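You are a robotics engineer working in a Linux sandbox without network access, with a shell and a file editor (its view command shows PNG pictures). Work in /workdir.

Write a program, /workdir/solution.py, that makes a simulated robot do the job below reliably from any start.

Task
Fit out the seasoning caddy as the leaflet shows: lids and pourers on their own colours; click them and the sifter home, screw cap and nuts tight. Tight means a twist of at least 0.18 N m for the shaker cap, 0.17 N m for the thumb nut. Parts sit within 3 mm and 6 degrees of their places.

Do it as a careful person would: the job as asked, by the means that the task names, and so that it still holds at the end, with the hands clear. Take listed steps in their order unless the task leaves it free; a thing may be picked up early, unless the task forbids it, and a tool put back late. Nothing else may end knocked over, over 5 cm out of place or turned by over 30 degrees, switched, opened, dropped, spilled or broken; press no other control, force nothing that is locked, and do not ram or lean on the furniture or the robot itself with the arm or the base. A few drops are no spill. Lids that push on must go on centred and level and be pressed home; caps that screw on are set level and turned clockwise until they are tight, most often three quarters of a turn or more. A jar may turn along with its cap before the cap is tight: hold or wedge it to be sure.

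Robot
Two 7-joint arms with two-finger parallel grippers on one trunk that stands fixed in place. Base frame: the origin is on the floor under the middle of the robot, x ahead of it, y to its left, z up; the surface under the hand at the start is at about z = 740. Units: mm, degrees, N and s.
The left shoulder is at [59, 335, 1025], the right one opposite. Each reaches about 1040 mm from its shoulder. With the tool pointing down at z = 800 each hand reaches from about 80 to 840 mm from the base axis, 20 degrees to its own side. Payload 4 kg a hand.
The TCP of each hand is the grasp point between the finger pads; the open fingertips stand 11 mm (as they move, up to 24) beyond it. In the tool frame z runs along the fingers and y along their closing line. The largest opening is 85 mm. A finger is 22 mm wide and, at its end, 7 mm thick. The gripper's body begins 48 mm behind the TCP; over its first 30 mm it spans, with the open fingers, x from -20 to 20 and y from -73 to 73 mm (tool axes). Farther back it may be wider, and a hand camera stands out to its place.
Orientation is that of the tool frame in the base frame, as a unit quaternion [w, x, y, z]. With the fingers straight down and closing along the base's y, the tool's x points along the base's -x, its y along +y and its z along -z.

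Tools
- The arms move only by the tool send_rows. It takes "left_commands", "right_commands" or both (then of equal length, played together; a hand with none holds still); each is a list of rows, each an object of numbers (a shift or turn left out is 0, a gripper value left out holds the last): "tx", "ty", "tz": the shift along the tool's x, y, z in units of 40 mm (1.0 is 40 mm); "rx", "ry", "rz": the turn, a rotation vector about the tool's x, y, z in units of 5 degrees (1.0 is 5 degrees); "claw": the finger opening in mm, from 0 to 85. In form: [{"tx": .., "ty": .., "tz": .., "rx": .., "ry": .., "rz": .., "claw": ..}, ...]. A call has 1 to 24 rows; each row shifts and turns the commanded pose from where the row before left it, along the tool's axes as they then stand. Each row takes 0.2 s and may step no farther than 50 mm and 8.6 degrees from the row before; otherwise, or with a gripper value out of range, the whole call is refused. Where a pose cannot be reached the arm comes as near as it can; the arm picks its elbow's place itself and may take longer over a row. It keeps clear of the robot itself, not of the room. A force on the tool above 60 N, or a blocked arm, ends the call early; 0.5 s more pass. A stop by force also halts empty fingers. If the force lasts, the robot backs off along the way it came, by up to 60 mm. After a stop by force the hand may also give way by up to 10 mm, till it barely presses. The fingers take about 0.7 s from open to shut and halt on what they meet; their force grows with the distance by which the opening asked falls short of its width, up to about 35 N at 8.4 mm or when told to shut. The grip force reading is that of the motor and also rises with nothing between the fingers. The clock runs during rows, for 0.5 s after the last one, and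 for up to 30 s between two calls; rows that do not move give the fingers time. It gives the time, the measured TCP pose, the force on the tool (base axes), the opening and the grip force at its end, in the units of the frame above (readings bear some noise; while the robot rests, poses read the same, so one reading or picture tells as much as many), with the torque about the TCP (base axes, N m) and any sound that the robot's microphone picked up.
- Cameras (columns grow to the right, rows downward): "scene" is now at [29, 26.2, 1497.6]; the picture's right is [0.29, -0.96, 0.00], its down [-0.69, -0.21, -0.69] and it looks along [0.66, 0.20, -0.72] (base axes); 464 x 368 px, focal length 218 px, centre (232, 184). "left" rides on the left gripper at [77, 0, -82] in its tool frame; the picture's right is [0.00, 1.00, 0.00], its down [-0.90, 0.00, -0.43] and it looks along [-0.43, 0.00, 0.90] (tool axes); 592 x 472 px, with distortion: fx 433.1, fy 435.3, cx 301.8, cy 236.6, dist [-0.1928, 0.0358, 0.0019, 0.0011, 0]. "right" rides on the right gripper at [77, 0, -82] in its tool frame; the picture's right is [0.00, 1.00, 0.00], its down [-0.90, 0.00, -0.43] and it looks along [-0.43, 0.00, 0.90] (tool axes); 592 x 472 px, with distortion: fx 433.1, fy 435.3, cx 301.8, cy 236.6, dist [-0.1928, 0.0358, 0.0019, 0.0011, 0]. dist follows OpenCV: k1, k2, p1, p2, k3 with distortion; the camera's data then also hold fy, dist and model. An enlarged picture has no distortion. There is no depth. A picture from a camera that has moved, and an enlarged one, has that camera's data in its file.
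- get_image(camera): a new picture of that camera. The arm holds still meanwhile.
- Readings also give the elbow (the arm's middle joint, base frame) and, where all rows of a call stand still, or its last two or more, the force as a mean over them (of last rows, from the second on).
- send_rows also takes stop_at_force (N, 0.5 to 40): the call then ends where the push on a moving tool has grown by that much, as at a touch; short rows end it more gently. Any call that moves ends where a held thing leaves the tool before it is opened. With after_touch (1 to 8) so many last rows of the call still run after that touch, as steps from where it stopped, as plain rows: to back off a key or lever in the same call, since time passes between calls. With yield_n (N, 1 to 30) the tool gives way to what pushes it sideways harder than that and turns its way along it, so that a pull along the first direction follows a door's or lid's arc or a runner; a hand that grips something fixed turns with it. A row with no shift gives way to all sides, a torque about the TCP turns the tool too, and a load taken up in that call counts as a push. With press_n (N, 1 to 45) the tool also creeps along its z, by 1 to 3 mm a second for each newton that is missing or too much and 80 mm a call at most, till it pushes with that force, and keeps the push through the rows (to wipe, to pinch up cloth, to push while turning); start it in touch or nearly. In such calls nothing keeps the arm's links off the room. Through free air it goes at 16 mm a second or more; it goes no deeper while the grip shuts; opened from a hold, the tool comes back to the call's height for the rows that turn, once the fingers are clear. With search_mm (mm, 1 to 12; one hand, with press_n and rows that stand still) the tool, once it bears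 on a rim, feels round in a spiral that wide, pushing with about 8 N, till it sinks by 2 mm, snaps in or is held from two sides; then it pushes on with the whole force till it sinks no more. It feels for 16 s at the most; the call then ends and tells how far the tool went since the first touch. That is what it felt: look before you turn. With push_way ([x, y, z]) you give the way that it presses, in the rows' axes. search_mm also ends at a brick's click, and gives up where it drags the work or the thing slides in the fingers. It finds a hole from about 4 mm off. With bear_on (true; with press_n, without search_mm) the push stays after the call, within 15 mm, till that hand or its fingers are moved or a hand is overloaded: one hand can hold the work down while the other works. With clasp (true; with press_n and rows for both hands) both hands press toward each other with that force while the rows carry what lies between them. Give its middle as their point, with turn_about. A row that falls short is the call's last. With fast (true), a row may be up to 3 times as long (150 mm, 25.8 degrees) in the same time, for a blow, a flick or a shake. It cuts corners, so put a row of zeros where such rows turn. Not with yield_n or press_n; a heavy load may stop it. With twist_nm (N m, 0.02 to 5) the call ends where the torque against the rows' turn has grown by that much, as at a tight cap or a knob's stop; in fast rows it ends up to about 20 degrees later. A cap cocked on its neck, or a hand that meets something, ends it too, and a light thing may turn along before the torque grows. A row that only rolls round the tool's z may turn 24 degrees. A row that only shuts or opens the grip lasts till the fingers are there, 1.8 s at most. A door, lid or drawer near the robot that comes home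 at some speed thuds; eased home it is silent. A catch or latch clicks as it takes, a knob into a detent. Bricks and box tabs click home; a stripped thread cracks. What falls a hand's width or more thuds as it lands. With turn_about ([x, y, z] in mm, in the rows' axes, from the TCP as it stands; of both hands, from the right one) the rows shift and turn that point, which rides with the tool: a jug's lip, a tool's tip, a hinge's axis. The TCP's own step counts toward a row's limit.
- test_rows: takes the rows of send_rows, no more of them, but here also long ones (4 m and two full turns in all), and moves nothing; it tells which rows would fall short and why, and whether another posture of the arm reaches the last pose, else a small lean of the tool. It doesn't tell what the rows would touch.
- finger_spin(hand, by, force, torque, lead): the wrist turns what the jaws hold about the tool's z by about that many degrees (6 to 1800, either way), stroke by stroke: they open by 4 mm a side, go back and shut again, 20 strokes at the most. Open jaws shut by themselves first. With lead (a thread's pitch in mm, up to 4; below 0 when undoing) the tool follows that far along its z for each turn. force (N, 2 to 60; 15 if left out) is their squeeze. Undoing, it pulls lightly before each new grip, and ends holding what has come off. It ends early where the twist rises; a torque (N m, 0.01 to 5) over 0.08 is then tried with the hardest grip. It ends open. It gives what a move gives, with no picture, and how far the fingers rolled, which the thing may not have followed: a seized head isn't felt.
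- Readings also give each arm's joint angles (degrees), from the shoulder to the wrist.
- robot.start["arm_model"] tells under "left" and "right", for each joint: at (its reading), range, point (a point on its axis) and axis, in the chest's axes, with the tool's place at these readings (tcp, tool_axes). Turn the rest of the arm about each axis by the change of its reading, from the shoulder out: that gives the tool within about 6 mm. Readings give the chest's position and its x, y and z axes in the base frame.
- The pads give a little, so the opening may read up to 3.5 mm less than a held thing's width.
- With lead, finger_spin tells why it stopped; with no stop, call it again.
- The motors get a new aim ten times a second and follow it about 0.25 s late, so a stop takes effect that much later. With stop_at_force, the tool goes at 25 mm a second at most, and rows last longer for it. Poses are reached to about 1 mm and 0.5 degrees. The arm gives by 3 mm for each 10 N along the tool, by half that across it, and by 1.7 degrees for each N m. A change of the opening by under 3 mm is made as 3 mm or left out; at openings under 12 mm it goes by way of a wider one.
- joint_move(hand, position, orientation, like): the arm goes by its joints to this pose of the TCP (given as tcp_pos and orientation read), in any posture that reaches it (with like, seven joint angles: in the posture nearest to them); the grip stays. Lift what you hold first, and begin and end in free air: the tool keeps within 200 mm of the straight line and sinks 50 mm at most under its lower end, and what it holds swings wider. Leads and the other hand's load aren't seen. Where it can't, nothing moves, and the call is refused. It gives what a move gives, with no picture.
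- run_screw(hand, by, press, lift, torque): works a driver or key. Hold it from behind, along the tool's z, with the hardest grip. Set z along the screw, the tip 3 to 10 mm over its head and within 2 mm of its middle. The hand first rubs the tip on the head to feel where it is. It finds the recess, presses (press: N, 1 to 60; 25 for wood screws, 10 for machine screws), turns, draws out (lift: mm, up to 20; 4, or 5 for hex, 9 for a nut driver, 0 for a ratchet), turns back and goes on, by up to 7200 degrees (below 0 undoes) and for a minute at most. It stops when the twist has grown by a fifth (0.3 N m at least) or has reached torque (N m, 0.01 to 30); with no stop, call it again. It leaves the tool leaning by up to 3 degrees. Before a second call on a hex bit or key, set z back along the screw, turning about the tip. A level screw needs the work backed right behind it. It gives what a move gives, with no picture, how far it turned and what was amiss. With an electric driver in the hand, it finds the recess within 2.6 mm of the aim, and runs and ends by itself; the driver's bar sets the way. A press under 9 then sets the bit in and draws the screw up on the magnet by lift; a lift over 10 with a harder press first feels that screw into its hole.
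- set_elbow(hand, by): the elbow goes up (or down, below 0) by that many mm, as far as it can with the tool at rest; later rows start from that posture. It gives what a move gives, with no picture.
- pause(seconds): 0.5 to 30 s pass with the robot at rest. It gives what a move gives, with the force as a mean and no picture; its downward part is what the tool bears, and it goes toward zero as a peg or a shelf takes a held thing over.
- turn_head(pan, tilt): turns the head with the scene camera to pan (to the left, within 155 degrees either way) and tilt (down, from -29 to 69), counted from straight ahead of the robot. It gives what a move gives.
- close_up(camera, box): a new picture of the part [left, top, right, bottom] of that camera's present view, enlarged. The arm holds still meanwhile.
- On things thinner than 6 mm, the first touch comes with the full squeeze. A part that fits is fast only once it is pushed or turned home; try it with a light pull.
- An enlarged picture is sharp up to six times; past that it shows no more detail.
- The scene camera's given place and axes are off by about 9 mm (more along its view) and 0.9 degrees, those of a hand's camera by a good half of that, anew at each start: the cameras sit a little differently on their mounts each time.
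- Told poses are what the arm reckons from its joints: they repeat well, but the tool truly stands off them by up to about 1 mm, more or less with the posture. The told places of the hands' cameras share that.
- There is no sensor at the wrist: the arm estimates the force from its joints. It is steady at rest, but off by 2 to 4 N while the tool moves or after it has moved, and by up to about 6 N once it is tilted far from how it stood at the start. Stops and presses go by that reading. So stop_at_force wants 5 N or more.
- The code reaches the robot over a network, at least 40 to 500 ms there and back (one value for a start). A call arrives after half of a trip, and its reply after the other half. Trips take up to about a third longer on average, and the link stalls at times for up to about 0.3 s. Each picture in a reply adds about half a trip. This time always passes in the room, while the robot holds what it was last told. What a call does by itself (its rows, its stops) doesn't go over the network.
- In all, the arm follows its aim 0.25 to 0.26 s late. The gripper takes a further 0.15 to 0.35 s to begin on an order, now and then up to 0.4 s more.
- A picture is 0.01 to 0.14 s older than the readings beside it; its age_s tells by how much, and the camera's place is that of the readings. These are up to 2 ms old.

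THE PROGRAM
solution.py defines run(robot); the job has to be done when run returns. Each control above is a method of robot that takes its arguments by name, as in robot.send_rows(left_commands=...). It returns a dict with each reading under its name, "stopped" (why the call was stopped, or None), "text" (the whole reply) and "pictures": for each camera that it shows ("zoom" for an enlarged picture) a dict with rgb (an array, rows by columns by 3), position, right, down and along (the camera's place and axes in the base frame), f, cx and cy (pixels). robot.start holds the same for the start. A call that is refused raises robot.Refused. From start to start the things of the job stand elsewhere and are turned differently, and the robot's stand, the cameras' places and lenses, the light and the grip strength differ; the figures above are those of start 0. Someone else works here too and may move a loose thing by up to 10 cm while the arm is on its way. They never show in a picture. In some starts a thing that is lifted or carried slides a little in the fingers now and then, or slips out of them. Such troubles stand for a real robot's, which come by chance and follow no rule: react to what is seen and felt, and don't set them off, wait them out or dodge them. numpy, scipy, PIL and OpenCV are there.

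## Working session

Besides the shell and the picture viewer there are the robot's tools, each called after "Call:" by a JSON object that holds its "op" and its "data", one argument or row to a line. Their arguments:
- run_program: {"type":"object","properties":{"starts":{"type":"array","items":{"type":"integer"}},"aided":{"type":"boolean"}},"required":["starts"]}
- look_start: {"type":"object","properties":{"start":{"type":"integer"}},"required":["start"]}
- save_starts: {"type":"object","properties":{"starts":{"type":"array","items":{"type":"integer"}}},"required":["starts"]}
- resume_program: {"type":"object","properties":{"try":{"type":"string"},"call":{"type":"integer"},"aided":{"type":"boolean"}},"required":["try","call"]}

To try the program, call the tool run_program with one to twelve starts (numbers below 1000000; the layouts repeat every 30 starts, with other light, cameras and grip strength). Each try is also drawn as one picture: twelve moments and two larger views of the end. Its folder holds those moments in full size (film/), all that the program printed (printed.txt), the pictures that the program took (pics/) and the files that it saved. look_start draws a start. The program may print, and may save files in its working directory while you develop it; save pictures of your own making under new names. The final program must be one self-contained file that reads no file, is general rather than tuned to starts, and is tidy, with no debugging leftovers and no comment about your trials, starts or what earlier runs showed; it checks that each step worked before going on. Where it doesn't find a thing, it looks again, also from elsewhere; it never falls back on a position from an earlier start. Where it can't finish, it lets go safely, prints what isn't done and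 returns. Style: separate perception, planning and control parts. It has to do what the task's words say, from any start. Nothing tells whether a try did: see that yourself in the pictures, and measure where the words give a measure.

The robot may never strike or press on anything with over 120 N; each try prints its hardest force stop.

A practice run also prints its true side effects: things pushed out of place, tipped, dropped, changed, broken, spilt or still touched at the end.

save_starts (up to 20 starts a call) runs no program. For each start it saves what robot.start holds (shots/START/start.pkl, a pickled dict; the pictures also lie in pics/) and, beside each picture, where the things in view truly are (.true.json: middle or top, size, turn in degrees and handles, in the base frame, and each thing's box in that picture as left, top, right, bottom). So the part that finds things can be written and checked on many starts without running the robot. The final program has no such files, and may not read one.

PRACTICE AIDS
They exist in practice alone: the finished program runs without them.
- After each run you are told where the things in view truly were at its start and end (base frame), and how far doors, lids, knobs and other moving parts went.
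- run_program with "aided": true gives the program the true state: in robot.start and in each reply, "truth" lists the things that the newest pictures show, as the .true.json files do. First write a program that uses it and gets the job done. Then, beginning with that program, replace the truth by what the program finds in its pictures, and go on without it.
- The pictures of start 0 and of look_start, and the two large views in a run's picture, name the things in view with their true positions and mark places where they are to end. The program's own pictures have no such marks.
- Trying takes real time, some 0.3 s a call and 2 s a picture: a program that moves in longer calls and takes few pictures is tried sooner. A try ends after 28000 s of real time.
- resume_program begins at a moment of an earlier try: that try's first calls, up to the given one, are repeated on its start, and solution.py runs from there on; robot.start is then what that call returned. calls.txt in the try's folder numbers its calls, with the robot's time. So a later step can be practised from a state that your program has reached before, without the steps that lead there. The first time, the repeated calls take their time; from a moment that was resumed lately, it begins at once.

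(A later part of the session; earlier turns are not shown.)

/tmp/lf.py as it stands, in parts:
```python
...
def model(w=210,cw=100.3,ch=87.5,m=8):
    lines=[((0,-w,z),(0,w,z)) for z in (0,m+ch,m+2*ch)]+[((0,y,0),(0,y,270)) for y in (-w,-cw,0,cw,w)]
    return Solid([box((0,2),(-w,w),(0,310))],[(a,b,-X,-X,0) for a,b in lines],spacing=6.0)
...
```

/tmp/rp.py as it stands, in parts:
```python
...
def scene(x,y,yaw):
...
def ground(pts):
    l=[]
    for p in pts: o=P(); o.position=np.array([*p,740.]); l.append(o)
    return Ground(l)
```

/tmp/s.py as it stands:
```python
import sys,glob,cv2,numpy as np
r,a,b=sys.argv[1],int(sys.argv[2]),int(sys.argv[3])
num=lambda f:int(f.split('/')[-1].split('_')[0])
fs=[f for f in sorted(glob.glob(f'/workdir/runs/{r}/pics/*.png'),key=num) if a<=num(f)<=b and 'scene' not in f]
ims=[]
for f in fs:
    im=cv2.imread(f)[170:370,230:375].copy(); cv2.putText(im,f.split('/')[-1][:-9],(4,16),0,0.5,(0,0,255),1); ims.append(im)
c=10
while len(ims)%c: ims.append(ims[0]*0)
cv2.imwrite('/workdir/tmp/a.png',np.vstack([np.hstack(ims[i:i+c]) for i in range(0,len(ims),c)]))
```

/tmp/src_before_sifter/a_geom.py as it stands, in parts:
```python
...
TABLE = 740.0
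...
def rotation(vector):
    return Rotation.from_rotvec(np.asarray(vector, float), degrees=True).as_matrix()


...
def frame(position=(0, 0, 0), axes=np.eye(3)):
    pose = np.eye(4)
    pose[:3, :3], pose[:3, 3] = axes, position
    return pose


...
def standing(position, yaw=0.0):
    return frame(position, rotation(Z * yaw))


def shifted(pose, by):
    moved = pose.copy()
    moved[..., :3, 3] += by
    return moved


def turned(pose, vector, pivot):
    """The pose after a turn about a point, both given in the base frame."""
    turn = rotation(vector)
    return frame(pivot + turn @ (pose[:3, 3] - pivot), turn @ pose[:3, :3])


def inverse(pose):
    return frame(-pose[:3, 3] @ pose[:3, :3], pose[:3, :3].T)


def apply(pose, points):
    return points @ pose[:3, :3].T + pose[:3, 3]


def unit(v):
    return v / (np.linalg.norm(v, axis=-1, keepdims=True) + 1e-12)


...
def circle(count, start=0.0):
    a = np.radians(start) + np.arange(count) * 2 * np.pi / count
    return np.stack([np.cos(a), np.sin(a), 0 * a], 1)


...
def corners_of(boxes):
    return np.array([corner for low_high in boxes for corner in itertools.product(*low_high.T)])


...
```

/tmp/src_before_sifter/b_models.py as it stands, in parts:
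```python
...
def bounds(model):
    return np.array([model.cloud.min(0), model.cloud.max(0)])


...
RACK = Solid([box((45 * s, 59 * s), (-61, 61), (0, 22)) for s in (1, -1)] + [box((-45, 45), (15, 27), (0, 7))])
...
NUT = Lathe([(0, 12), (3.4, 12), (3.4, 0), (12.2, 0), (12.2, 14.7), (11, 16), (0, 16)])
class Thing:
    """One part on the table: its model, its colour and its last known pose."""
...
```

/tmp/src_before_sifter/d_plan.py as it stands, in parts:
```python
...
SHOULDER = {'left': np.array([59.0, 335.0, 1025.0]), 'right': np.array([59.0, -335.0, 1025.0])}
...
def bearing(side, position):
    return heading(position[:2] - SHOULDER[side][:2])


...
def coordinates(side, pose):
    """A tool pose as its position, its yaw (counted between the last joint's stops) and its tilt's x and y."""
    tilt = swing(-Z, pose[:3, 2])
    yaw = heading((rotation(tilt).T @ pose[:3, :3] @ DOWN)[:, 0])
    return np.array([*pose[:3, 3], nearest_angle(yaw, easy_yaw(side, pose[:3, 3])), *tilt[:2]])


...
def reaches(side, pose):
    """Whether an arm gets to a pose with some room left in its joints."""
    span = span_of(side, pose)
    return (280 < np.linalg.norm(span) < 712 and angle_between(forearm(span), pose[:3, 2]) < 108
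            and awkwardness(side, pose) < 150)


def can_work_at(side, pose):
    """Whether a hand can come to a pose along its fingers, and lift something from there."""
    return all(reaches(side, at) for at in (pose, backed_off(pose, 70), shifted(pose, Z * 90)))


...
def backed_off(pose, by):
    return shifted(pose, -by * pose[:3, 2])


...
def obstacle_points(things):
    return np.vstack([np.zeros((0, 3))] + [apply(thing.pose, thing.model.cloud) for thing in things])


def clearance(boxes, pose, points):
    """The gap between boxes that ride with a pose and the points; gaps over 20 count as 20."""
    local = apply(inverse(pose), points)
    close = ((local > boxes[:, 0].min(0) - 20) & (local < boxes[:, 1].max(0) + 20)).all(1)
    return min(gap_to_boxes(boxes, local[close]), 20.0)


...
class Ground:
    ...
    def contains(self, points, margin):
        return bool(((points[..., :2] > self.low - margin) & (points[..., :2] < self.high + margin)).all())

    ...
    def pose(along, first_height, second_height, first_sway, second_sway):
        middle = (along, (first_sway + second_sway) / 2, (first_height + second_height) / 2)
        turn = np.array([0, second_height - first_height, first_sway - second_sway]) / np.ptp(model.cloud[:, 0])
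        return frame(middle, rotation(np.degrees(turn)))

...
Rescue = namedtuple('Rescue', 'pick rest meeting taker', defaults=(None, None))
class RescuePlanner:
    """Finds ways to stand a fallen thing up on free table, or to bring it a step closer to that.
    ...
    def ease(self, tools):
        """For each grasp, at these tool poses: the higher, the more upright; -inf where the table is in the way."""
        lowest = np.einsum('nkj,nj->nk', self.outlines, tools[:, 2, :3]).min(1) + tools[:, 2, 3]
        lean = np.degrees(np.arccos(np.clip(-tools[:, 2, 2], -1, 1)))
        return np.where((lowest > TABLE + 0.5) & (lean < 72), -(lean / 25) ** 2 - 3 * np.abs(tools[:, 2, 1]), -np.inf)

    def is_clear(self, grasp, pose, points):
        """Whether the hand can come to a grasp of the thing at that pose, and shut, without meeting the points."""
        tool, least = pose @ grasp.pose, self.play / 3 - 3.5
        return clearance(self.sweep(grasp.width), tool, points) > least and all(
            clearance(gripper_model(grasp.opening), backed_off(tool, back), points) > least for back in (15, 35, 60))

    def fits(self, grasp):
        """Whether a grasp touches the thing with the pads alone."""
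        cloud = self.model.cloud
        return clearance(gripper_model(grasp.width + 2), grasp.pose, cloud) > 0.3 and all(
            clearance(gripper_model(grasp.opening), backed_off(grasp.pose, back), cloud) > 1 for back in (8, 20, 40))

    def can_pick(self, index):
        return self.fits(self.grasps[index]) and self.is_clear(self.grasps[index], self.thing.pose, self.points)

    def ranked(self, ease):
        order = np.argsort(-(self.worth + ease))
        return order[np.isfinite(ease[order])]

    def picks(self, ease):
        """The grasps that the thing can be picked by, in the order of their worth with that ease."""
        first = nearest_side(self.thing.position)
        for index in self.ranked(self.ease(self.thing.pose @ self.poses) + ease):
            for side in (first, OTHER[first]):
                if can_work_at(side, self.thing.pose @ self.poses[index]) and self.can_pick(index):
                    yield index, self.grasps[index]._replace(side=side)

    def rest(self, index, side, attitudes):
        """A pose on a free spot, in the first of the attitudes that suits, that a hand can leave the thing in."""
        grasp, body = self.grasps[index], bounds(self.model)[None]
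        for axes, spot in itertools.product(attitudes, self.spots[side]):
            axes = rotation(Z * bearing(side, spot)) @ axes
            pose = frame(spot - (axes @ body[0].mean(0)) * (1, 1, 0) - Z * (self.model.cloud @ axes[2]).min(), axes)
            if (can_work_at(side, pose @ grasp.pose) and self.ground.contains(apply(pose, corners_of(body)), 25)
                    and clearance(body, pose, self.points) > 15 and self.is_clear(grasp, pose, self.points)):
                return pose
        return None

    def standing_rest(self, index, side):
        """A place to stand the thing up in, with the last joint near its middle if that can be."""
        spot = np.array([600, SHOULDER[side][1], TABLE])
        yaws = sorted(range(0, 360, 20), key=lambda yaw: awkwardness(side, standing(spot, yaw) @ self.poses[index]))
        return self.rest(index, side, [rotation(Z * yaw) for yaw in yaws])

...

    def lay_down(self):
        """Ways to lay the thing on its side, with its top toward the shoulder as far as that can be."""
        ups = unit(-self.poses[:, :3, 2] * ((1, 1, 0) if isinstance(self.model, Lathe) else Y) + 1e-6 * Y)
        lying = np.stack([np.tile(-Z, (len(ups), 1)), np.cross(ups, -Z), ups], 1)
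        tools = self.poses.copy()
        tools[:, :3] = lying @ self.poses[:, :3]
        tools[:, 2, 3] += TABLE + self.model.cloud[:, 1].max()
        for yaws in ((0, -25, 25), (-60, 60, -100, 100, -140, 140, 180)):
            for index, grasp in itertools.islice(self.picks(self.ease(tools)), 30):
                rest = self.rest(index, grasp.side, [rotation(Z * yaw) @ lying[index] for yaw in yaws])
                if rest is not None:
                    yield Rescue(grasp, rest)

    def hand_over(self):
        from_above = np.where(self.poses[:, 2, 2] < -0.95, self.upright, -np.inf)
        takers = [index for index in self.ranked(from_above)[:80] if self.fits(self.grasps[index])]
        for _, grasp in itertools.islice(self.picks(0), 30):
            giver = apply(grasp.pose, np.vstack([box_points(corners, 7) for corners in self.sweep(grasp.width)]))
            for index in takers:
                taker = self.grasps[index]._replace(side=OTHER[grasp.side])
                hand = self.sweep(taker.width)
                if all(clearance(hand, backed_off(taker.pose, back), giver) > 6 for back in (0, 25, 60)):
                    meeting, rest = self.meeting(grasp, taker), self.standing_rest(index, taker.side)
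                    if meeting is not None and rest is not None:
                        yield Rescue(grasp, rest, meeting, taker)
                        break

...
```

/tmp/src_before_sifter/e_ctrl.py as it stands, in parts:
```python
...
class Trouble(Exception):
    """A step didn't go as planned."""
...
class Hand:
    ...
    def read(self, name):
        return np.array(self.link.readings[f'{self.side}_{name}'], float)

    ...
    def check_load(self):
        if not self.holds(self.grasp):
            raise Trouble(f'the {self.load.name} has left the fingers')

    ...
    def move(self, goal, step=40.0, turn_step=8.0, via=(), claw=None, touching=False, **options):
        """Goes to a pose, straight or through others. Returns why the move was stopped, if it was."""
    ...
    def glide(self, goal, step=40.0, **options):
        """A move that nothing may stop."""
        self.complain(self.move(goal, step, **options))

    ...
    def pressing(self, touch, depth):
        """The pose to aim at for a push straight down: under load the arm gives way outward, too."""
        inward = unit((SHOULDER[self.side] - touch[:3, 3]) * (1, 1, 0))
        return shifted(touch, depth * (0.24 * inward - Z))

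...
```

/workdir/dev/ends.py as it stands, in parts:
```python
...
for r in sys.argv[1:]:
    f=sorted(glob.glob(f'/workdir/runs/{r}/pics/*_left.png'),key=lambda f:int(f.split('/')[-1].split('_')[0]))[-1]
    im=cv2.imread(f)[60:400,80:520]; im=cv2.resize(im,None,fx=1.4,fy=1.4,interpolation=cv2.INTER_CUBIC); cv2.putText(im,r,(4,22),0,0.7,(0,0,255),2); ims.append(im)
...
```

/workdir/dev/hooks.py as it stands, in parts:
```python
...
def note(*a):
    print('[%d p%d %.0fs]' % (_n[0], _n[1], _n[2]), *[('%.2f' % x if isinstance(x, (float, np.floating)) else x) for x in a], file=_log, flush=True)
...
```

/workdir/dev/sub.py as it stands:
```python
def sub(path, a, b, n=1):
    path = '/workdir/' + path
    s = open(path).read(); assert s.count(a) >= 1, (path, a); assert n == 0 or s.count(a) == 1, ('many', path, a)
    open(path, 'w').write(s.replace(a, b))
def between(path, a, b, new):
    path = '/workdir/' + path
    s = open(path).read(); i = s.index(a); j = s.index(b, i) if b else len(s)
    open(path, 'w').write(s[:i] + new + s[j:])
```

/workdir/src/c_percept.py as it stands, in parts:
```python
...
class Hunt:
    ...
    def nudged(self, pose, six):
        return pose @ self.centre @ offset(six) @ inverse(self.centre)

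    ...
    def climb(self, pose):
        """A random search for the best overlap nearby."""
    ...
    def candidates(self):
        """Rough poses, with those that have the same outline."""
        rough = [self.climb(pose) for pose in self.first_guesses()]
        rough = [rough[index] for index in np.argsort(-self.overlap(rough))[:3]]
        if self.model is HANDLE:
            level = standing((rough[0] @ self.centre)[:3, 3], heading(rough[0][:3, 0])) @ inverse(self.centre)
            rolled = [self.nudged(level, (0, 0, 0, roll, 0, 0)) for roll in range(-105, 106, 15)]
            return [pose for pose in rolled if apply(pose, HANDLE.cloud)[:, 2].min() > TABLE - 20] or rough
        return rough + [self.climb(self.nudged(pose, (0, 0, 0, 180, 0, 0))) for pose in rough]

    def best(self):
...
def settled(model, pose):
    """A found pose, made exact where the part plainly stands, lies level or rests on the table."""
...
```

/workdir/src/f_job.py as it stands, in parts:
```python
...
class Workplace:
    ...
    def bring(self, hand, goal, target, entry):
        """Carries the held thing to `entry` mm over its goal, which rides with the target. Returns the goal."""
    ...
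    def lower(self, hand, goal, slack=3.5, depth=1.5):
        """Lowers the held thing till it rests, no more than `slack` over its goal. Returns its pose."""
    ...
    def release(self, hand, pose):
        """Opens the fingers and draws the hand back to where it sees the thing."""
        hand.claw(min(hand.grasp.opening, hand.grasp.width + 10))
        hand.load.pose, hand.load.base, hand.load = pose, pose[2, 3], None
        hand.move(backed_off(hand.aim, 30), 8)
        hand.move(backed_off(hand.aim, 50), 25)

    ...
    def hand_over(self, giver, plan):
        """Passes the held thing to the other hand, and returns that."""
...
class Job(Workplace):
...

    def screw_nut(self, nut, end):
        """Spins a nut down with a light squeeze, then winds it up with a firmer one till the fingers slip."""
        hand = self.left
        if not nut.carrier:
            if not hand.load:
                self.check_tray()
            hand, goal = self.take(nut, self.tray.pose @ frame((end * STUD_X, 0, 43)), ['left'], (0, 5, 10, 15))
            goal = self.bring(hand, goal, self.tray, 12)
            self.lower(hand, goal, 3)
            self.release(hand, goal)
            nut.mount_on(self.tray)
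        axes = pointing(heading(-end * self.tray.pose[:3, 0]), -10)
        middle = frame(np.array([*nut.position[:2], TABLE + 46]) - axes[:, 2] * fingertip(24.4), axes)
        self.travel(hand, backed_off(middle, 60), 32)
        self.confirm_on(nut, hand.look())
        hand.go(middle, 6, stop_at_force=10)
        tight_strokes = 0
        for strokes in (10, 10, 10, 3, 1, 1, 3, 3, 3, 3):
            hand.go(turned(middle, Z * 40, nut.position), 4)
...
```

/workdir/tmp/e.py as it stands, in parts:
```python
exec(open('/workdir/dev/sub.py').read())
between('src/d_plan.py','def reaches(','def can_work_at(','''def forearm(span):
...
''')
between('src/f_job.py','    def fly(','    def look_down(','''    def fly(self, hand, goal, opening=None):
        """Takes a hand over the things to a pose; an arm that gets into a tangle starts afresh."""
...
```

```bash
cd /workdir && sed -n 1,72p src/d_plan.py; grep -n "def free_spots" -A14 src/d_plan.py; cat > /tmp/t4.py <<'EOF'
exec(open('/tmp/rp.py').read())
known=scene(577,233,-86); r=Thing('rack',RACK,'bamboo'); r.pose=standing((698,491,740),-3); known.append(r)
G=ground([(487,8),(889,-150),(663,-196),(700,620)])
nut=Thing('nut',NUT,'brass')
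nut.pose=settled(NUT,frame((543.5,508.2,752.2),rotation(Z*200)@rotation(Y*90)))
pl=RescuePlanner(nut,obstacle_points(known),G,14)
for i in pl.ranked(pl.upright+pl.ease(nut.pose@pl.poses)):
    t=nut.pose@pl.poses[i]; print(i,coordinates('left',t),t[:3,2],[reaches('left',a) for a in (t,backed_off(t,70),shifted(t,Z*90))],pl.can_pick(i),pl.standing_rest(i,'left') is not None)
print(np.round(pl.spots['left']))
EOF
python3 /tmp/t4.py
```

```text
# ====================================================================== planning: the arms' ways

DOWN = np.diag([-1.0, 1.0, -1.0])
SHOULDER = {'left': np.array([59.0, 335.0, 1025.0]), 'right': np.array([59.0, -335.0, 1025.0])}
UPPER_ARM, FOREARM, WRIST = 421.0, 315.0, 309.0        # the last from the wrist to the TCP
FOLDED = 262.0                                         # how near the wrist may come to the shoulder
SAG = 12.0                                             # room for a load to sink in the fingers
OTHER = {'left': 'right', 'right': 'left'}


def pointing(yaw, lean=0.0):
    """Tool axes: down, turned by yaw, and leaning so that the camera comes on top."""
    return rotation(Z * yaw) @ rotation(Y * lean) @ DOWN


def bearing(side, position):
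    return heading(position[:2] - SHOULDER[side][:2])


def nearest_side(position):
    return min(SHOULDER, key=lambda side: np.linalg.norm(SHOULDER[side][:2] - position[:2]))


def easy_yaw(side, position):
    """The tool's yaw at which the arm's last joint is halfway between its stops."""
    return bearing(side, position) + (165 if side == 'left' else -165)


def coordinates(side, pose):
    """A tool pose as its position, its yaw (counted between the last joint's stops) and its tilt's x and y."""
    tilt = swing(-Z, pose[:3, 2])
    yaw = heading((rotation(tilt).T @ pose[:3, :3] @ DOWN)[:, 0])
    return np.array([*pose[:3, 3], nearest_angle(yaw, easy_yaw(side, pose[:3, 3])), *tilt[:2]])


def pose_at(six):
    return frame(six[:3], rotation((*six[4:], 0)) @ pointing(six[3]))


def awkwardness(side, pose):
    """How far the arm's last joint is from its middle."""
    return abs(coordinates(side, pose)[3] - easy_yaw(side, pose[:3, 3]))


def span_of(side, pose):
    """The way from the shoulder to the wrist."""
    return pose[:3, 3] - WRIST * pose[:3, 2] - SHOULDER[side]


def forearm(span):
    """The way from the elbow to the wrist, with the elbow up."""
    length = np.linalg.norm(span)
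    along = min((UPPER_ARM ** 2 - FOREARM ** 2 + length ** 2) / (2 * length), UPPER_ARM)
    return span - along * unit(span) - np.sqrt(UPPER_ARM ** 2 - along ** 2) * unit(Z - span * span[2] / length ** 2)


def wrist_pitch(side, pose):
    """How far the tool is bent down from the forearm's line. Near zero the wrist may flip over."""
    span = span_of(side, pose)
    outward = unit(span * (1, 1, 0))
    return np.subtract(*(heading((-way[2], way @ outward)) for way in (forearm(span), pose[:3, 2])))


def reaches(side, pose):
    """Whether an arm gets to a pose with some room left in its joints."""
    span = span_of(side, pose)
    return (280 < np.linalg.norm(span) < 712 and angle_between(forearm(span), pose[:3, 2]) < 108
            and awkwardness(side, pose) < 150)


def can_work_at(side, pose):
    """Whether a hand can come to a pose along its fingers, and lift something from there."""
173:    def free_spots(self, points, near, reach):
174-        """Roomy places, apart from each other and not far from `near`. reach: how far from which shoulder at most."""
175-        worth = np.minimum(self.room(points), 100) - np.linalg.norm(self.nodes - near[:2], axis=1) / 12
176-        worth[self.nodes[:, 0] < self.low[0] + 40] = -np.inf
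177-        for side, most in reach.items():
178-            worth[np.linalg.norm(self.nodes - SHOULDER[side][:2], axis=1) > most] = -np.inf
179-        spots = []
180-        while len(spots) < 6 and np.isfinite(worth.max()):
181-            spots.append(np.array([*self.nodes[worth.argmax()], TABLE]))
182-            worth[np.linalg.norm(self.nodes - spots[-1][:2], axis=1) < 70] = -np.inf
183-        return spots
184-
185-
186-def route(side, start, goal, bodies, points, track=None):
187-    """Poses that lead a hand over everything, from straight above the start to straight above the goal.
462 [517.97 498.91 763.27 200.    20.52 -56.38] [ 0.81  0.3  -0.5 ] [np.False_, np.False_, np.False_] True True
[[537. 509. 740.]
 [537. 584. 740.]
 [582. 644. 740.]
 [522. 689. 740.]
 [537. -31. 740.]
 [717. 359. 740.]]
```

```bash
cd /workdir && sed -i 's/im=cv2.imread(f)\[170:370,230:375\].copy()/im=cv2.imread(f)[170:410,230:375].copy()/' /tmp/s.py && python3 /tmp/s.py 044_start26 1753 2090; ls runs/044_start26/pics/*.png | sed 's/.*\///; s/_left.png/l/; s/_right.png/r/' | sort -n | awk '$1+0>2090' | tr '\n' ' ' | cut -c1-700
```

```text
2095l 2098l 2101l 2103l 2105l 2111l 2115l 2126l 2129l 2132l 2135l 2137l 2144l 2148l 2159l 2162l 2165l 2168l 2170l 2176l 2180l 2184l 2186l 2189l 2192l 2195l 2198l 2200l 2202l 2208l 2212l 2223l 2226l 2229l 2231l 2233l 2239l 2243l 2254l 2258l 2261l 2263l 2265l 2271l 2275l 2286l 2289l 2292l 2294l 2296l 2302l 2306l 2317l 2320l 2323l 2325l 2327l 2333l 2337l 2349l 2352l 2355l 2357l 2359l 2365l 2369l 2381l 2384l 2387l 2389l 2391l 2397l 2401l 2412l 2415l 2418l 2420l 2422l 2428l 2432l 2443l 2446l 2449l 2451l 2453l 
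```

View /workdir/tmp/a.png

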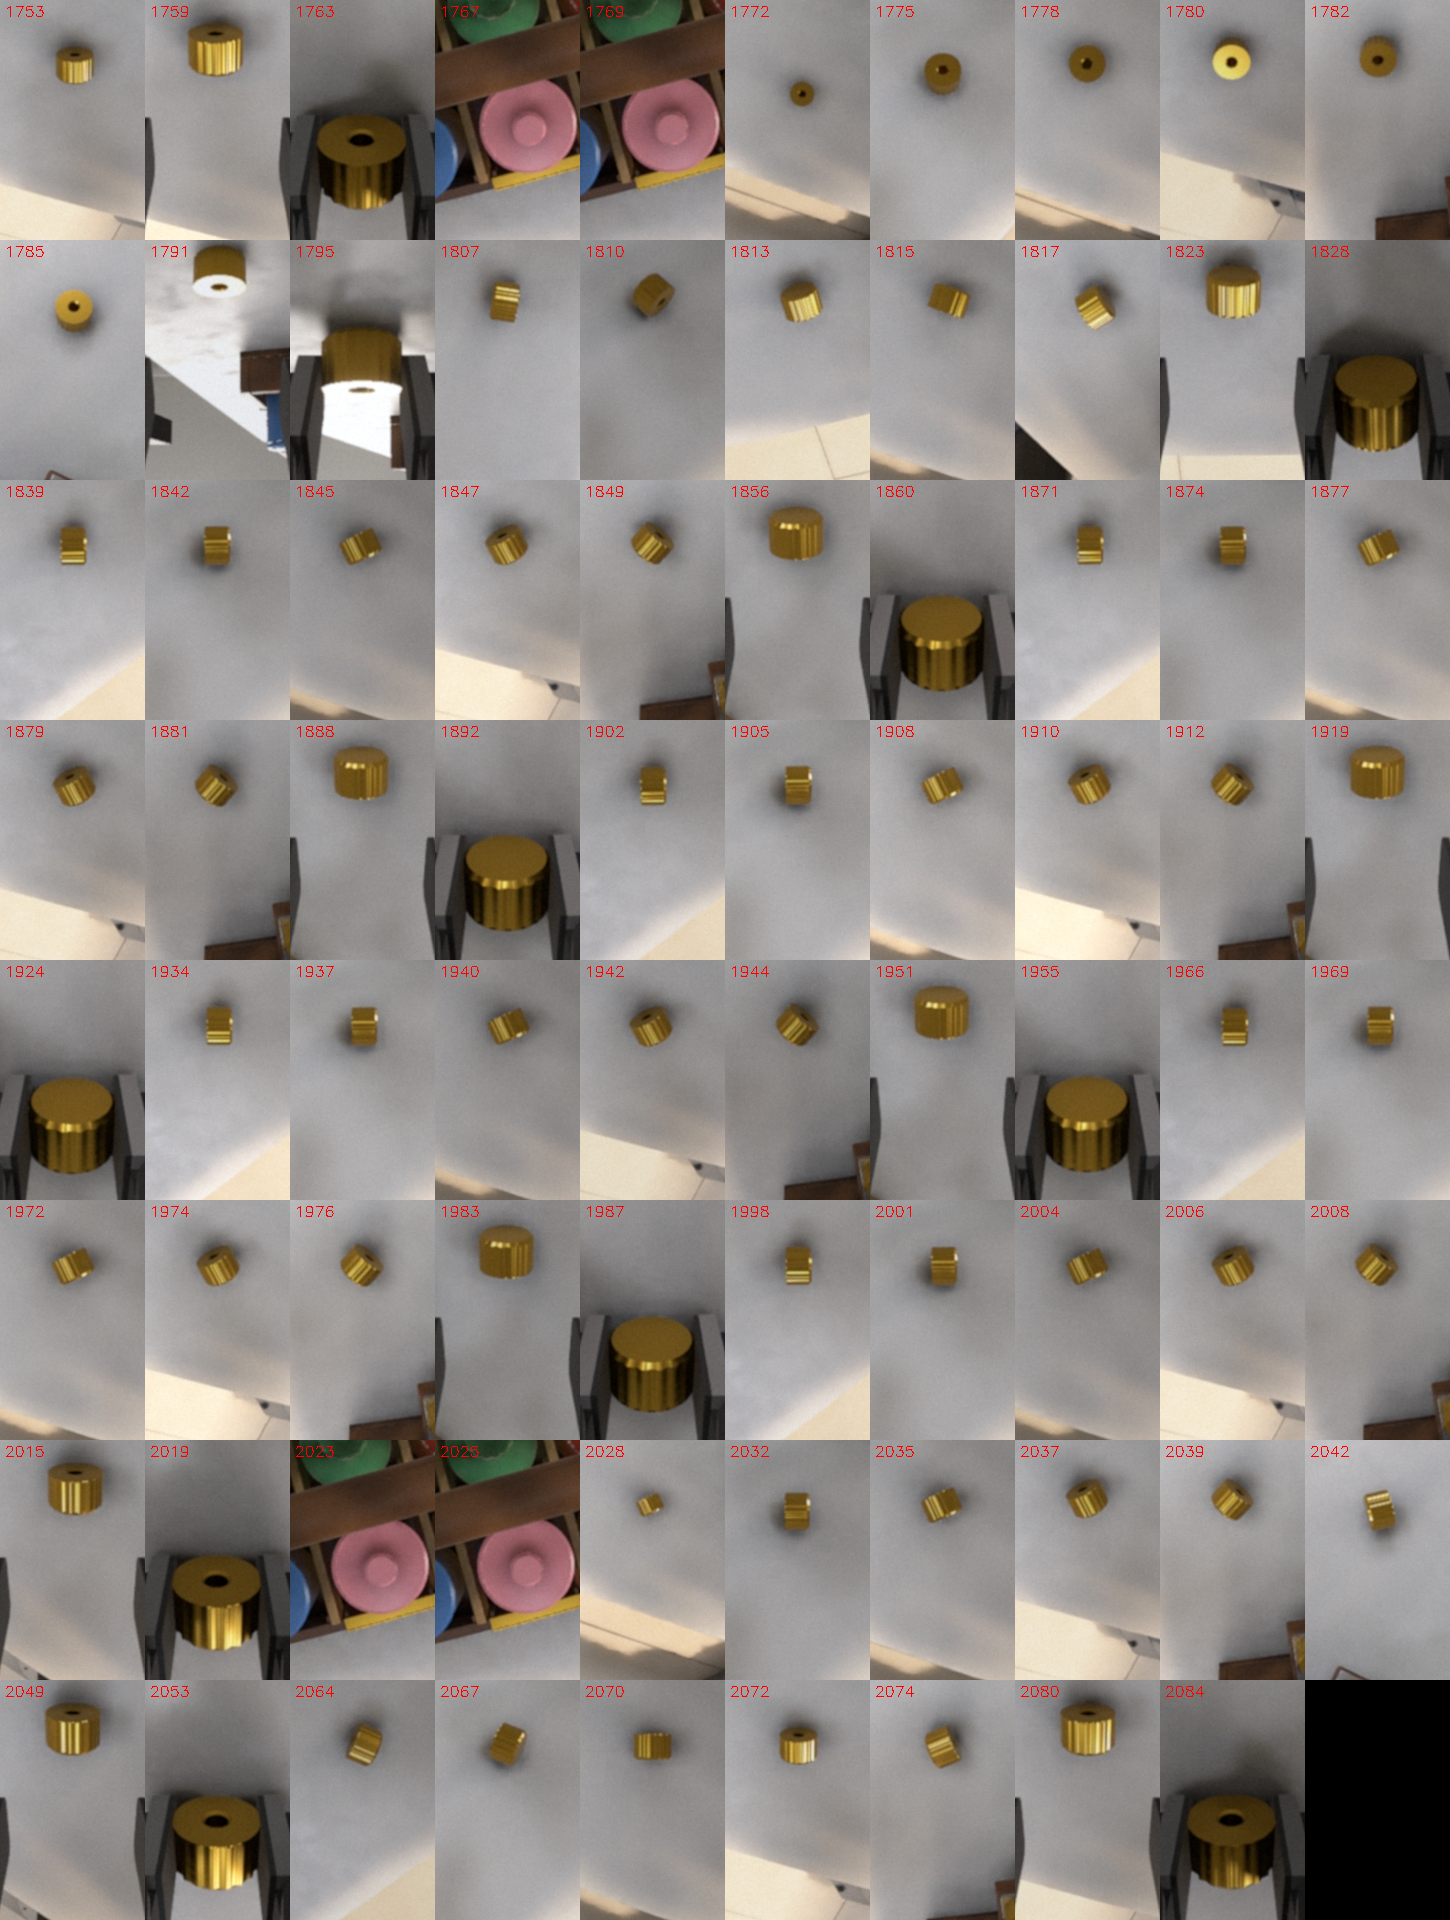

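```bash
cd /workdir && sed -n 1,155p src/e_ctrl.py; cat dev/build.py dev/x14.py dev/x16.py
```

```text
# ====================================================================== control

class Trouble(Exception):
    """A step didn't go as planned."""


def rows_along(poses):
    """The rows that lead from the first of the poses through the others.

    The robot takes a row's shift to the nearest 0.1 mm, so each row makes up for what the last one lost.
    """
    rows, reached = [], poses[0]
    for pose in poses[1:]:
        step = inverse(reached) @ pose
        six = np.hstack([step[:3, 3].round(1), rotation_vector(step[:3, :3]).round(2)])
        rows.append(dict(zip(('tx', 'ty', 'tz', 'rx', 'ry', 'rz'), map(float, six / (40, 40, 40, 5, 5, 5)))))
        reached = reached @ offset(six)
    return rows


class Link:
    """Passes calls to the robot, and keeps its latest readings and the sounds that it has heard."""

    def __init__(self, robot):
        self.robot, self.readings, self.sounds = robot, dict(robot.start), []

    def call(self, control, **arguments):
        try:
            reply = getattr(self.robot, control)(**arguments)
        except self.robot.Refused as refusal:
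            raise Trouble(f'the robot refused a call: {refusal}') from refusal
        self.readings.update(reply)
        for row in reply['text'].splitlines():
            if row.startswith('heard'):
                self.sounds += re.findall('snap|pop|crack|thud', row)
        return reply


class Hand:
    """One arm with its gripper and camera. It keeps track of the pose that the arm was last sent to."""

    def __init__(self, link, side):
        self.link, self.side = link, side
        self.aim, self.aim_is_sure = self.pose, True
        self.mount = np.zeros(6)           # how the camera really sits, against CAMERA
        self.camera_shift = np.zeros(3)    # what its given place adds to the arm's readings
        self.load = None                   # the thing in the fingers
        self.grasp = self.grip = None      # how it was taken, and its pose in the tool frame as best known
        self.origin = None                 # a pose that it can be put back in

    def read(self, name):
        return np.array(self.link.readings[f'{self.side}_{name}'], float)

    @property
    def pose(self):
        return frame(self.read('tcp_pos'), Rotation.from_quat(np.roll(self.read('orientation'), -1)).as_matrix())

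    @property
    def opening(self):
        return float(self.read('opening'))

    @property
    def is_flipped(self):
        """Whether the wrist has flipped over, which leaves its joints little room."""
        return self.read('joint angles')[5] < 0 and wrist_pitch(self.side, self.pose) > 20

    @property
    def is_wound_up(self):
        """Whether the arm's first joint has swung round toward its stop."""
        return abs(self.read('joint angles')[0]) > 110

    def is_at(self, pose, within):
        """Whether the hand is so many mm, and half as many degrees, from a pose at most."""
        miss = inverse(pose) @ self.pose
        return max(np.linalg.norm(miss[:3, 3]), 2 * np.linalg.norm(rotation_vector(miss[:3, :3]))) < within

    def holds(self, grasp):
        return grasp.width - grasp.give < self.opening < grasp.width + 2.5

    def check_load(self):
        if not self.holds(self.grasp):
            raise Trouble(f'the {self.load.name} has left the fingers')

    def take_on(self, thing, grasp, grip, origin):
        self.load, self.grasp, self.grip, self.origin = thing, grasp, grip, origin

    def bodies(self, opening):
        """The hand and its load, each as boxes and their pose in the tool frame."""
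        load = [(bounds(self.load.model)[None], self.grip)] if self.load else []
        return [(gripper_model(opening), np.eye(4)), *load]

    def can_follow(self, poses):
        """Asks the robot whether the arm would get through these poses."""
        way = path(self.side, [self.aim, *poses], 20)
        rows = rows_along([self.aim, *reversed(way[::-(len(way) // 24 + 1)])])
        try:
            return 'every row is in reach' in self.link.call('test_rows', **{f'{self.side}_commands': rows})['text']
        except Trouble:
            return False

    def send(self, rows, **options):
        """Plays rows, in as many calls as it takes. Returns why they were stopped, if they were."""
        for first in range(0, len(rows), 24):
            reply = self.link.call('send_rows', **{f'{self.side}_commands': rows[first:first + 24]}, **options)
            if reply['stopped'] or 'out of reach' in reply['text']:
                break
        return reply['stopped']

    def move(self, goal, step=40.0, turn_step=8.0, via=(), claw=None, touching=False, **options):
        """Goes to a pose, straight or through others. Returns why the move was stopped, if it was."""
        way = path(self.side, [self.aim, *via, goal], step, turn_step)
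        rows, goal = rows_along([self.aim, *way]), way[-1]
        if claw is not None:
            rows[0]['claw'] = float(claw)
        stopped = self.send(rows, **options)
        error = np.hstack([self.pose[:3, 3] - goal[:3, 3], rotation_vector(self.pose[:3, :3] @ goal[:3, :3].T)])
        if stopped:
            self.resync()
        elif touching:
            self.aim = goal
        else:
            error *= 0.3 if self.aim_is_sure and np.linalg.norm(error) < 2.5 else 1
            self.aim, self.aim_is_sure = frame(goal[:3, 3] + error[:3], rotation(error[3:]) @ goal[:3, :3]), True
        return stopped

    def resync(self):
        self.aim, self.aim_is_sure = self.pose, False

    def glide(self, goal, step=40.0, **options):
        """A move that nothing may stop."""
        self.complain(self.move(goal, step, **options))

    def complain(self, stopped):
        """Fingers that slip round a cap or nut stop a move as if they had lost a load; that does no harm."""
        if stopped and (self.load or 'left the tool' not in stopped):
            raise Trouble(f'the {self.side} hand was {stopped.split(";")[0]}')

    def go(self, goal, step=40.0, **options):
        """A move through free air, which has to arrive."""
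        for _ in range(2):
            self.glide(goal, step, **options)
            if self.is_at(goal, 2.5):
                return
        if not self.is_at(goal, 8):
            raise Trouble(f'the {self.side} hand fell short of its goal')

    def unfold(self, goal):
        """Rises clear of the things, and swings to a pose with the arm in its usual posture."""
        self.move(shifted(self.aim, Z * max(goal[2, 3] - self.aim[2, 3], 0)), 25)
        turn = np.roll(Rotation.from_matrix(goal[:3, :3]).as_quat(), 1)
        reply = self.link.call('joint_move', hand=self.side, position=goal[:3, 3].tolist(), orientation=turn.tolist(),
                               like=[0, 10, 0, 100, 0, 50, 0])
        self.resync()
        self.complain(reply['stopped'])

import sys,glob,re
# build.py [stop=N] [resume=run:step] [exp=file] | final
a=dict(x.split('=') if '=' in x else (x,1) for x in sys.argv[1:])
src=''.join(open(f).read() for f in sorted(glob.glob('/workdir/src/[a-f]_*.py')))
if 'final' in a:
    import ast
    t=ast.parse(src); L=src.split('\n'); drop=set()
    for n in ast.walk(t):
        if isinstance(n,ast.Expr) and isinstance(n.value,ast.Call) and getattr(n.value.func,'id','') in('note','checkpoint'): drop|=set(range(n.lineno-1,n.end_lineno))
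    src='\n'.join(l for i,l in enumerate(L) if i not in drop).rstrip()+'\n'
else:
    r=a.get('resume'); src+=open('/workdir/dev/hooks.py').read()
    src+='STOP=%d\nRESUME=%r\n'%(int(a.get('stop',99)),r and (r.split(':')[0],int(r.split(':')[1])))
    if 'exp' in a: src+=open(a['exp']).read()
compile(src,'s','exec'); open('/workdir/solution.py','w').write(src)
_rng = None; P_DROP = 0
_init2 = Job.__init__
def _job_init2(self, robot):
    global _rng, P_DROP
    _init2(self, robot)
    _rng = np.random.default_rng(int(abs(np.sum(robot.start['pictures']['scene']['position'])) * 1000))
    P_DROP = 0.0 if _rng.random() < 0.25 else 0.42
    note('P_DROP', P_DROP, os.getcwd())
Job.__init__ = _job_init2
DROP = {}
_bring, _send = Workplace.bring, Hand.send
def _bring2(self, hand, goal, target, entry):
    t = hand.load
    if id(t) not in DROP: DROP[id(t)] = _rng.uniform(0.03, 1.0) if _rng.random() < P_DROP else None
    hand.armed = DROP[id(t)]
    try: return _bring(self, hand, goal, target, entry)
    finally: hand.armed = None
def _send2(self, rows, **o):
    if getattr(self, 'armed', None) and self.load and len(rows) > 4 and abs(sum(r.get('tx', 0) ** 2 + r.get('ty', 0) ** 2 for r in rows)) > 0.5:
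        k = max(1, int(self.armed * len(rows))); self.armed = DROP[id(self.load)] = None
        _send(self, rows[:k], **o)
        note('INJECT', self.load.name, k, len(rows), (self.pose @ self.grip)[:3, 3])
        _send(self, [{'claw': min(85, self.opening + 5)}, {}, {}]); _send(self, [{'claw': 0}])
        return 'stopped (injected): the held thing left the tool'
    return _send(self, rows, **o)
Workplace.bring, Hand.send = _bring2, _send2
_carry = Job.carry_out
def _carry2(self, thing, step, where):
    try: return _carry(self, thing, step, where)
    except Trouble as t:
        note('GIVEN UP', thing.name, t); print('GIVEN UP', thing.name)
        if thing in (self.long, *self.shorts) or thing.model in (CRUET, SHAKER, POT, HANDLE): raise
        try: self.let_go()
        except Trouble: pass
Job.carry_out = _carry2
CAP_ = 3600
_cp = checkpoint
def checkpoint(job, thing):
    _cp(job, thing)
    k = [s[0] for s in job.steps()].index(thing) if thing else 19
    side = {1: 'right', 6: 'left', 16: 'right', 17: 'left'}.get(k)
    if side and WIND[0]:
        h = job.hands[side]
        for x in job.hands.values(): job.park(x)
        g = parking(side); s = 1 if side == 'right' else -1
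        try:
            job.link.call('joint_move', hand=side, position=g[:3, 3].tolist(), orientation=np.roll(Rotation.from_matrix(g[:3, :3]).as_quat(), 1).tolist(), like=[160 * s, -30, 130 * s, 100, 0, 50, 0])
        except Trouble as t: note('wind refused', t)
        h.resync(); note('WOUND', side, h.read('joint angles'))
WIND = [False]
_init3 = Job.__init__
def _job_init3(self, robot):
    _init3(self, robot); WIND[0] = int(abs(np.sum(robot.start['pictures']['scene']['position'])) * 1000) % 2 == 0; note('WIND', WIND[0])
Job.__init__ = _job_init3
```

```bash
cd /workdir && cat > /tmp/p4.py <<'EOF'
exec(open('/workdir/dev/sub.py').read())
sub('src/c_percept.py', '''        """Rough poses, with those that have the same outline."""''',
 '''        """Rough poses, with those that have the same outline; a round part may also stand on either end."""''')
sub('src/c_percept.py', '''        return rough + [self.climb(self.nudged(pose, (0, 0, 0, 180, 0, 0))) for pose in rough]
''', '''        poses = rough + [self.climb(self.nudged(pose, (0, 0, 0, 180, 0, 0))) for pose in rough]
        if isinstance(self.model, Lathe):
            middle = (rough[0] @ self.centre)[:3, 3]
            middle[2] = max(middle[2], TABLE + self.model.height / 2)
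            poses += [frame(middle, rotation(X * roll)) @ inverse(self.centre) for roll in (0, 180)]
        return poses
''')
between('src/d_plan.py', "    def rest(self, index, side, attitudes):", "    def standing_rest(",
'''    def rests(self, index, side, attitudes):
        """The poses on free spots, in one attitude after the other, that a hand can leave the thing in."""
        grasp, body = self.grasps[index], bounds(self.model)[None]
        for axes, spot in itertools.product(attitudes, self.spots[side]):
            axes = rotation(Z * bearing(side, spot)) @ axes
            pose = frame(spot - (axes @ body[0].mean(0)) * (1, 1, 0) - Z * (self.model.cloud @ axes[2]).min(), axes)
            if (can_work_at(side, pose @ grasp.pose) and self.ground.contains(apply(pose, corners_of(body)), 25)
                    and clearance(body, pose, self.points) > 15 and self.is_clear(grasp, pose, self.points)):
                yield pose

''')
sub('src/d_plan.py', "        return self.rest(index, side, [rotation(Z * yaw) for yaw in yaws])",
 "        return next(self.rests(index, side, [rotation(Z * yaw) for yaw in yaws]), None)")
between('src/d_plan.py', "    def lay_down(self):", "    def hand_over(self):",
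'''    def can_stand_from(self, pose):
        """Whether a hand could stand the thing up from that pose, also if it has settled a little askew."""
        def suits(grasp, side):
            return (all(can_work_at(side, turned(pose @ grasp.pose, Z * yaw, pose[:3, 3])) for yaw in (-12, 12))
                    and self.fits(grasp) and self.is_clear(grasp, pose, self.points))

        indices = self.ranked(self.upright + self.ease(pose @ self.poses))[:8]
        return any(suits(self.grasps[index], side) for index in indices for side in SHOULDER)

    def lay_down(self):
        """Ways to lay the thing on its side; first those after which it can be stood up."""
        ups = unit(-self.poses[:, :3, 2] * ((1, 1, 0) if isinstance(self.model, Lathe) else Y) + 1e-6 * Y)
        lying = np.stack([np.tile(-Z, (len(ups), 1)), np.cross(ups, -Z), ups], 1)
        tools = self.poses.copy()
        tools[:, :3] = lying @ self.poses[:, :3]
        tools[:, 2, 3] += TABLE + self.model.cloud[:, 1].max()
        for test, count in ((self.can_stand_from, 8), (lambda pose: True, 30)):
            for index, grasp in itertools.islice(self.picks(self.ease(tools)), count):
                attitudes = [rotation(Z * yaw) @ lying[index] for yaw in (0, -25, 25, -60, 60, -100, 100, -140, 140, 180)]
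                rest = next(filter(test, self.rests(index, grasp.side, attitudes)), None)
                if rest is not None:
                    yield Rescue(grasp, rest)

''')
sub('src/f_job.py', """            goal = self.bring(hand, goal, self.tray, 12)
            self.lower(hand, goal, 3)
            self.release(hand, goal)
""", """            self.release(hand, self.lower_nut(hand, self.bring(hand, goal, self.tray, 12)))
""")
sub('src/f_job.py', "    def screw_nut(self, nut, end):", '''    def lower_nut(self, hand, goal):
        """Lowers the held nut; on the stud's tip it is rubbed round in a spiral till it sinks. Returns its pose."""
        with contextlib.suppress(Trouble):
            self.lower(hand, goal, 3)
            return goal
        for share in np.linspace(0, 1, 31):
            hand.check_load()
            trial = shifted(goal, Z * 5 + 3.8 * np.sqrt(share) * circle(1, 1080 * share)[0])
            hand.glide(hand.pressing(trial @ inverse(hand.grip), 3.5), 1.2, touching=True)
            miss = (hand.pose @ hand.grip - goal)[:3, 3]
            note('rub', miss, hand.read('force'))
            if miss[2] < 3:
                goal = shifted(goal, miss * (1, 1, 0))
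                hand.move(hand.pressing(goal @ inverse(hand.grip), 1), 1.5, touching=True, stop_at_force=10)
                return goal
        raise Trouble('it did not go onto its stud')

    def screw_nut(self, nut, end):''')
EOF
python3 /tmp/p4.py && python3 /tmp/t3.py 2>&1 | grep -v "^   \[" | cut -c1-230; grep -h -A8 "pick thumb nut" runs/042_start*/log.txt | grep "down\|TROUBLE" | cut -c1-110; grep -h P_DROP runs/041_start4[46]/log.txt; cat dev/hooks.py | head -60
```

```text
cal [ 0.    2.01 -4.46  0.18 -0.16 -0.14] [579.35 220.36 740.58] 0.7249545678251922
788 [597.47 463.49 747.95]
 best [ 0. -0.  1.] 0.52
    stand_up [('left', array([176.,   0.,   0.]), array([522., 554., 766., 185.,  -0.,  -0.])), ('left', array([161.,   0.,   0.]), array([522., 554., 766., 190.,  -0.,  -0.]))]
    lay_down [('left', array([326., -17., -25.]), array([596., 679., 763., 213.,  32., -51.])), ('left', array([311., -23., -20.]), array([596., 679., 763., 213.,  32., -51.]))]
    hand_over []
   upright-able 144 both 144 20
821 [597.53 463.52 747.64]
 best [ 0. -0.  1.] 0.52
    stand_up [('left', array([167.,   0.,   0.]), array([522., 554., 766., 185.,  -0.,  -0.])), ('left', array([152.,   0.,   0.]), array([522., 554., 766., 190.,  -0.,  -0.]))]
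    lay_down [('left', array([317., -20., -22.]), array([596., 679., 763., 213.,  32., -51.])), ('left', array([302., -25., -16.]), array([596., 679., 763., 213.,  32., -51.]))]
    hand_over []
   upright-able 144 both 144 20
854 [543.36 510.73 753.33]
 best [-1.   -0.01  0.  ] 0.49
    stand_up []
    lay_down [('left', array([180.,  -0.,  -0.]), array([582., 644., 765., 211.,  -0.,  -0.])), ('left', array([180.,  -0.,  -0.]), array([582., 644., 770., 211.,  -0.,  -0.]))]
    hand_over []
   upright-able 144 both 1 4
886 [536.6  506.89 750.78]
 best [-0.94 -0.34 -0.  ] 0.46
    stand_up []
    lay_down [('left', array([200.,   0.,  -0.]), array([582., 644., 765., 211.,  -0.,  -0.])), ('left', array([200.,   0.,  -0.]), array([582., 644., 770., 211.,  -0.,  -0.]))]
    hand_over []
   upright-able 144 both 1 4
[0 p0 0s] P_DROP 0.50 /workdir/runs/041_start44
[0 p0 0s] P_DROP 0.50 /workdir/runs/041_start46


# ---- dev hooks
import pickle, time, traceback, os
np.set_printoptions(suppress=True, precision=2, linewidth=200)
_log = open('log.txt', 'w'); _n = [0, 0, 0.0]; _t0 = time.time()
def note(*a):
    print('[%d p%d %.0fs]' % (_n[0], _n[1], _n[2]), *[('%.2f' % x if isinstance(x, (float, np.floating)) else x) for x in a], file=_log, flush=True)
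class Spy:
    def __init__(s, r): s.r = r; s.start = r.start; s.Refused = r.Refused
    def __getattr__(s, name):
        def call(**k):
            if time.time() - _t0 > CAP_: note('TIME CAP'); print('TIME CAP'); raise SystemExit
            _n[0] += 1; rep = getattr(s.r, name)(**k); _n[2] = rep.get('t', _n[2])
            if name == 'get_image': TRUTH[0] = rep.get('truth')
            extra = [l for l in rep['text'].split('\n') if l and not l.startswith(('t:', 'left_', 'right_', 'chest', 'head', 'left joints', 'right joints', 'stops so far'))]
            if (extra or rep['stopped']) and name not in ('get_image', 'close_up'): note('  <' + name + '>', rep['stopped'], '|', ' / '.join(extra)[:300])
            return rep
        return call
TRUTH = [None]
def truth_of(*names):
    t = TRUTH[0]
    if t is None: return ''
    t = t.get('things', t) if isinstance(t, dict) else t
    return [(x['name'], x.get('centre'), x.get('yaw'), x.get('tilt')) for x in t if any(n in x['name'] for n in names)]
NAMES={'black cruet':'soy','green cruet':'vinegar','shaker':'chilli shaker','blue pot':'salt pot','pink pot':'sugar pot','yellow pot':'pepper pot'}
def truth_near(thing):
    r = truth_of(NAMES.get(thing.name, thing.name.split()[-1] if thing.model in (POURER, LID, NUT) else thing.name))
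    return r and [x[1:] for x in r]
_look = Hand.look
def _saving_look(self, *a, **k):
    v = _look(self, *a, **k); _n[1] += 1
    os.makedirs('v', exist_ok=True)
    sp = unit(span_of(self.side, self.pose)); el = self.read('elbow') - SHOULDER[self.side]; el = el - sp * (el @ sp); up = unit(Z - sp * sp[2])
    note('  posture', self.side, round(np.degrees(np.arctan2(np.cross(up, el) @ sp, up @ el))), self.read('joint angles').round().astype(int), round(coordinates(self.side, self.pose)[3] - easy_yaw(self.side, self.pose[:3, 3])), round(wrist_pitch(self.side, self.pose)))
    cv2.imwrite('v/%03d.png' % _n[1], v.rgb[..., ::-1])
    j = JOB[0]
    pickle.dump(dict(side=self.side, tool=v.tool, opening=v.opening, mount=self.mount, focal=v.focal, centre=v.centre, lens=v.lens,
                     load=self.load and j.things.index(self.load), grip=self.grip, poses=[t.pose for t in j.things], rack=j.rack.pose, lost=[t.is_lost for t in j.things], call=_n[0]), open('v/%03d.pkl' % _n[1], 'wb'))
    return v
Hand.look = _saving_look
JOB = [None]
_init = Job.__init__
def _job_init(self, robot):
    _init(self, robot); JOB[0] = self
Job.__init__ = _job_init
def checkpoint(job, thing):
    k = [s[0] for s in job.steps()].index(thing) if thing else 19
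    note('=========== step', k, thing and thing.name, 'call', _n[0], 'real', round(time.time() - _t0))
    order = lambda l: [job.things.index(t) for t in l if t in job.things]
    pickle.dump(dict(poses=[t.pose for t in job.things + [job.rack, job.leaflet]], ground=job.ground.__dict__, riders=[order(t.riders) for t in job.things], shorts=order(job.shorts), nuts=order(job.nuts), n=list(_n),
                     hands={s: (h.mount, h.camera_shift, h.aim) for s, h in job.hands.items()}), open('cp%d.pkl' % k, 'wb'))
    if k >= STOP: raise SystemExit
def restore(job, path):
    d = pickle.load(open(path, 'rb'))
    for t, p in zip(job.things + [job.rack, job.leaflet], d['poses']): t.pose = p
    for t, r in zip(job.things, d['riders']):
        for i in r: job.things[i].mount_on(t)
    job.ground = Ground(job.things)
    if 'ground' in d: job.ground.__dict__.update(d['ground'])
```

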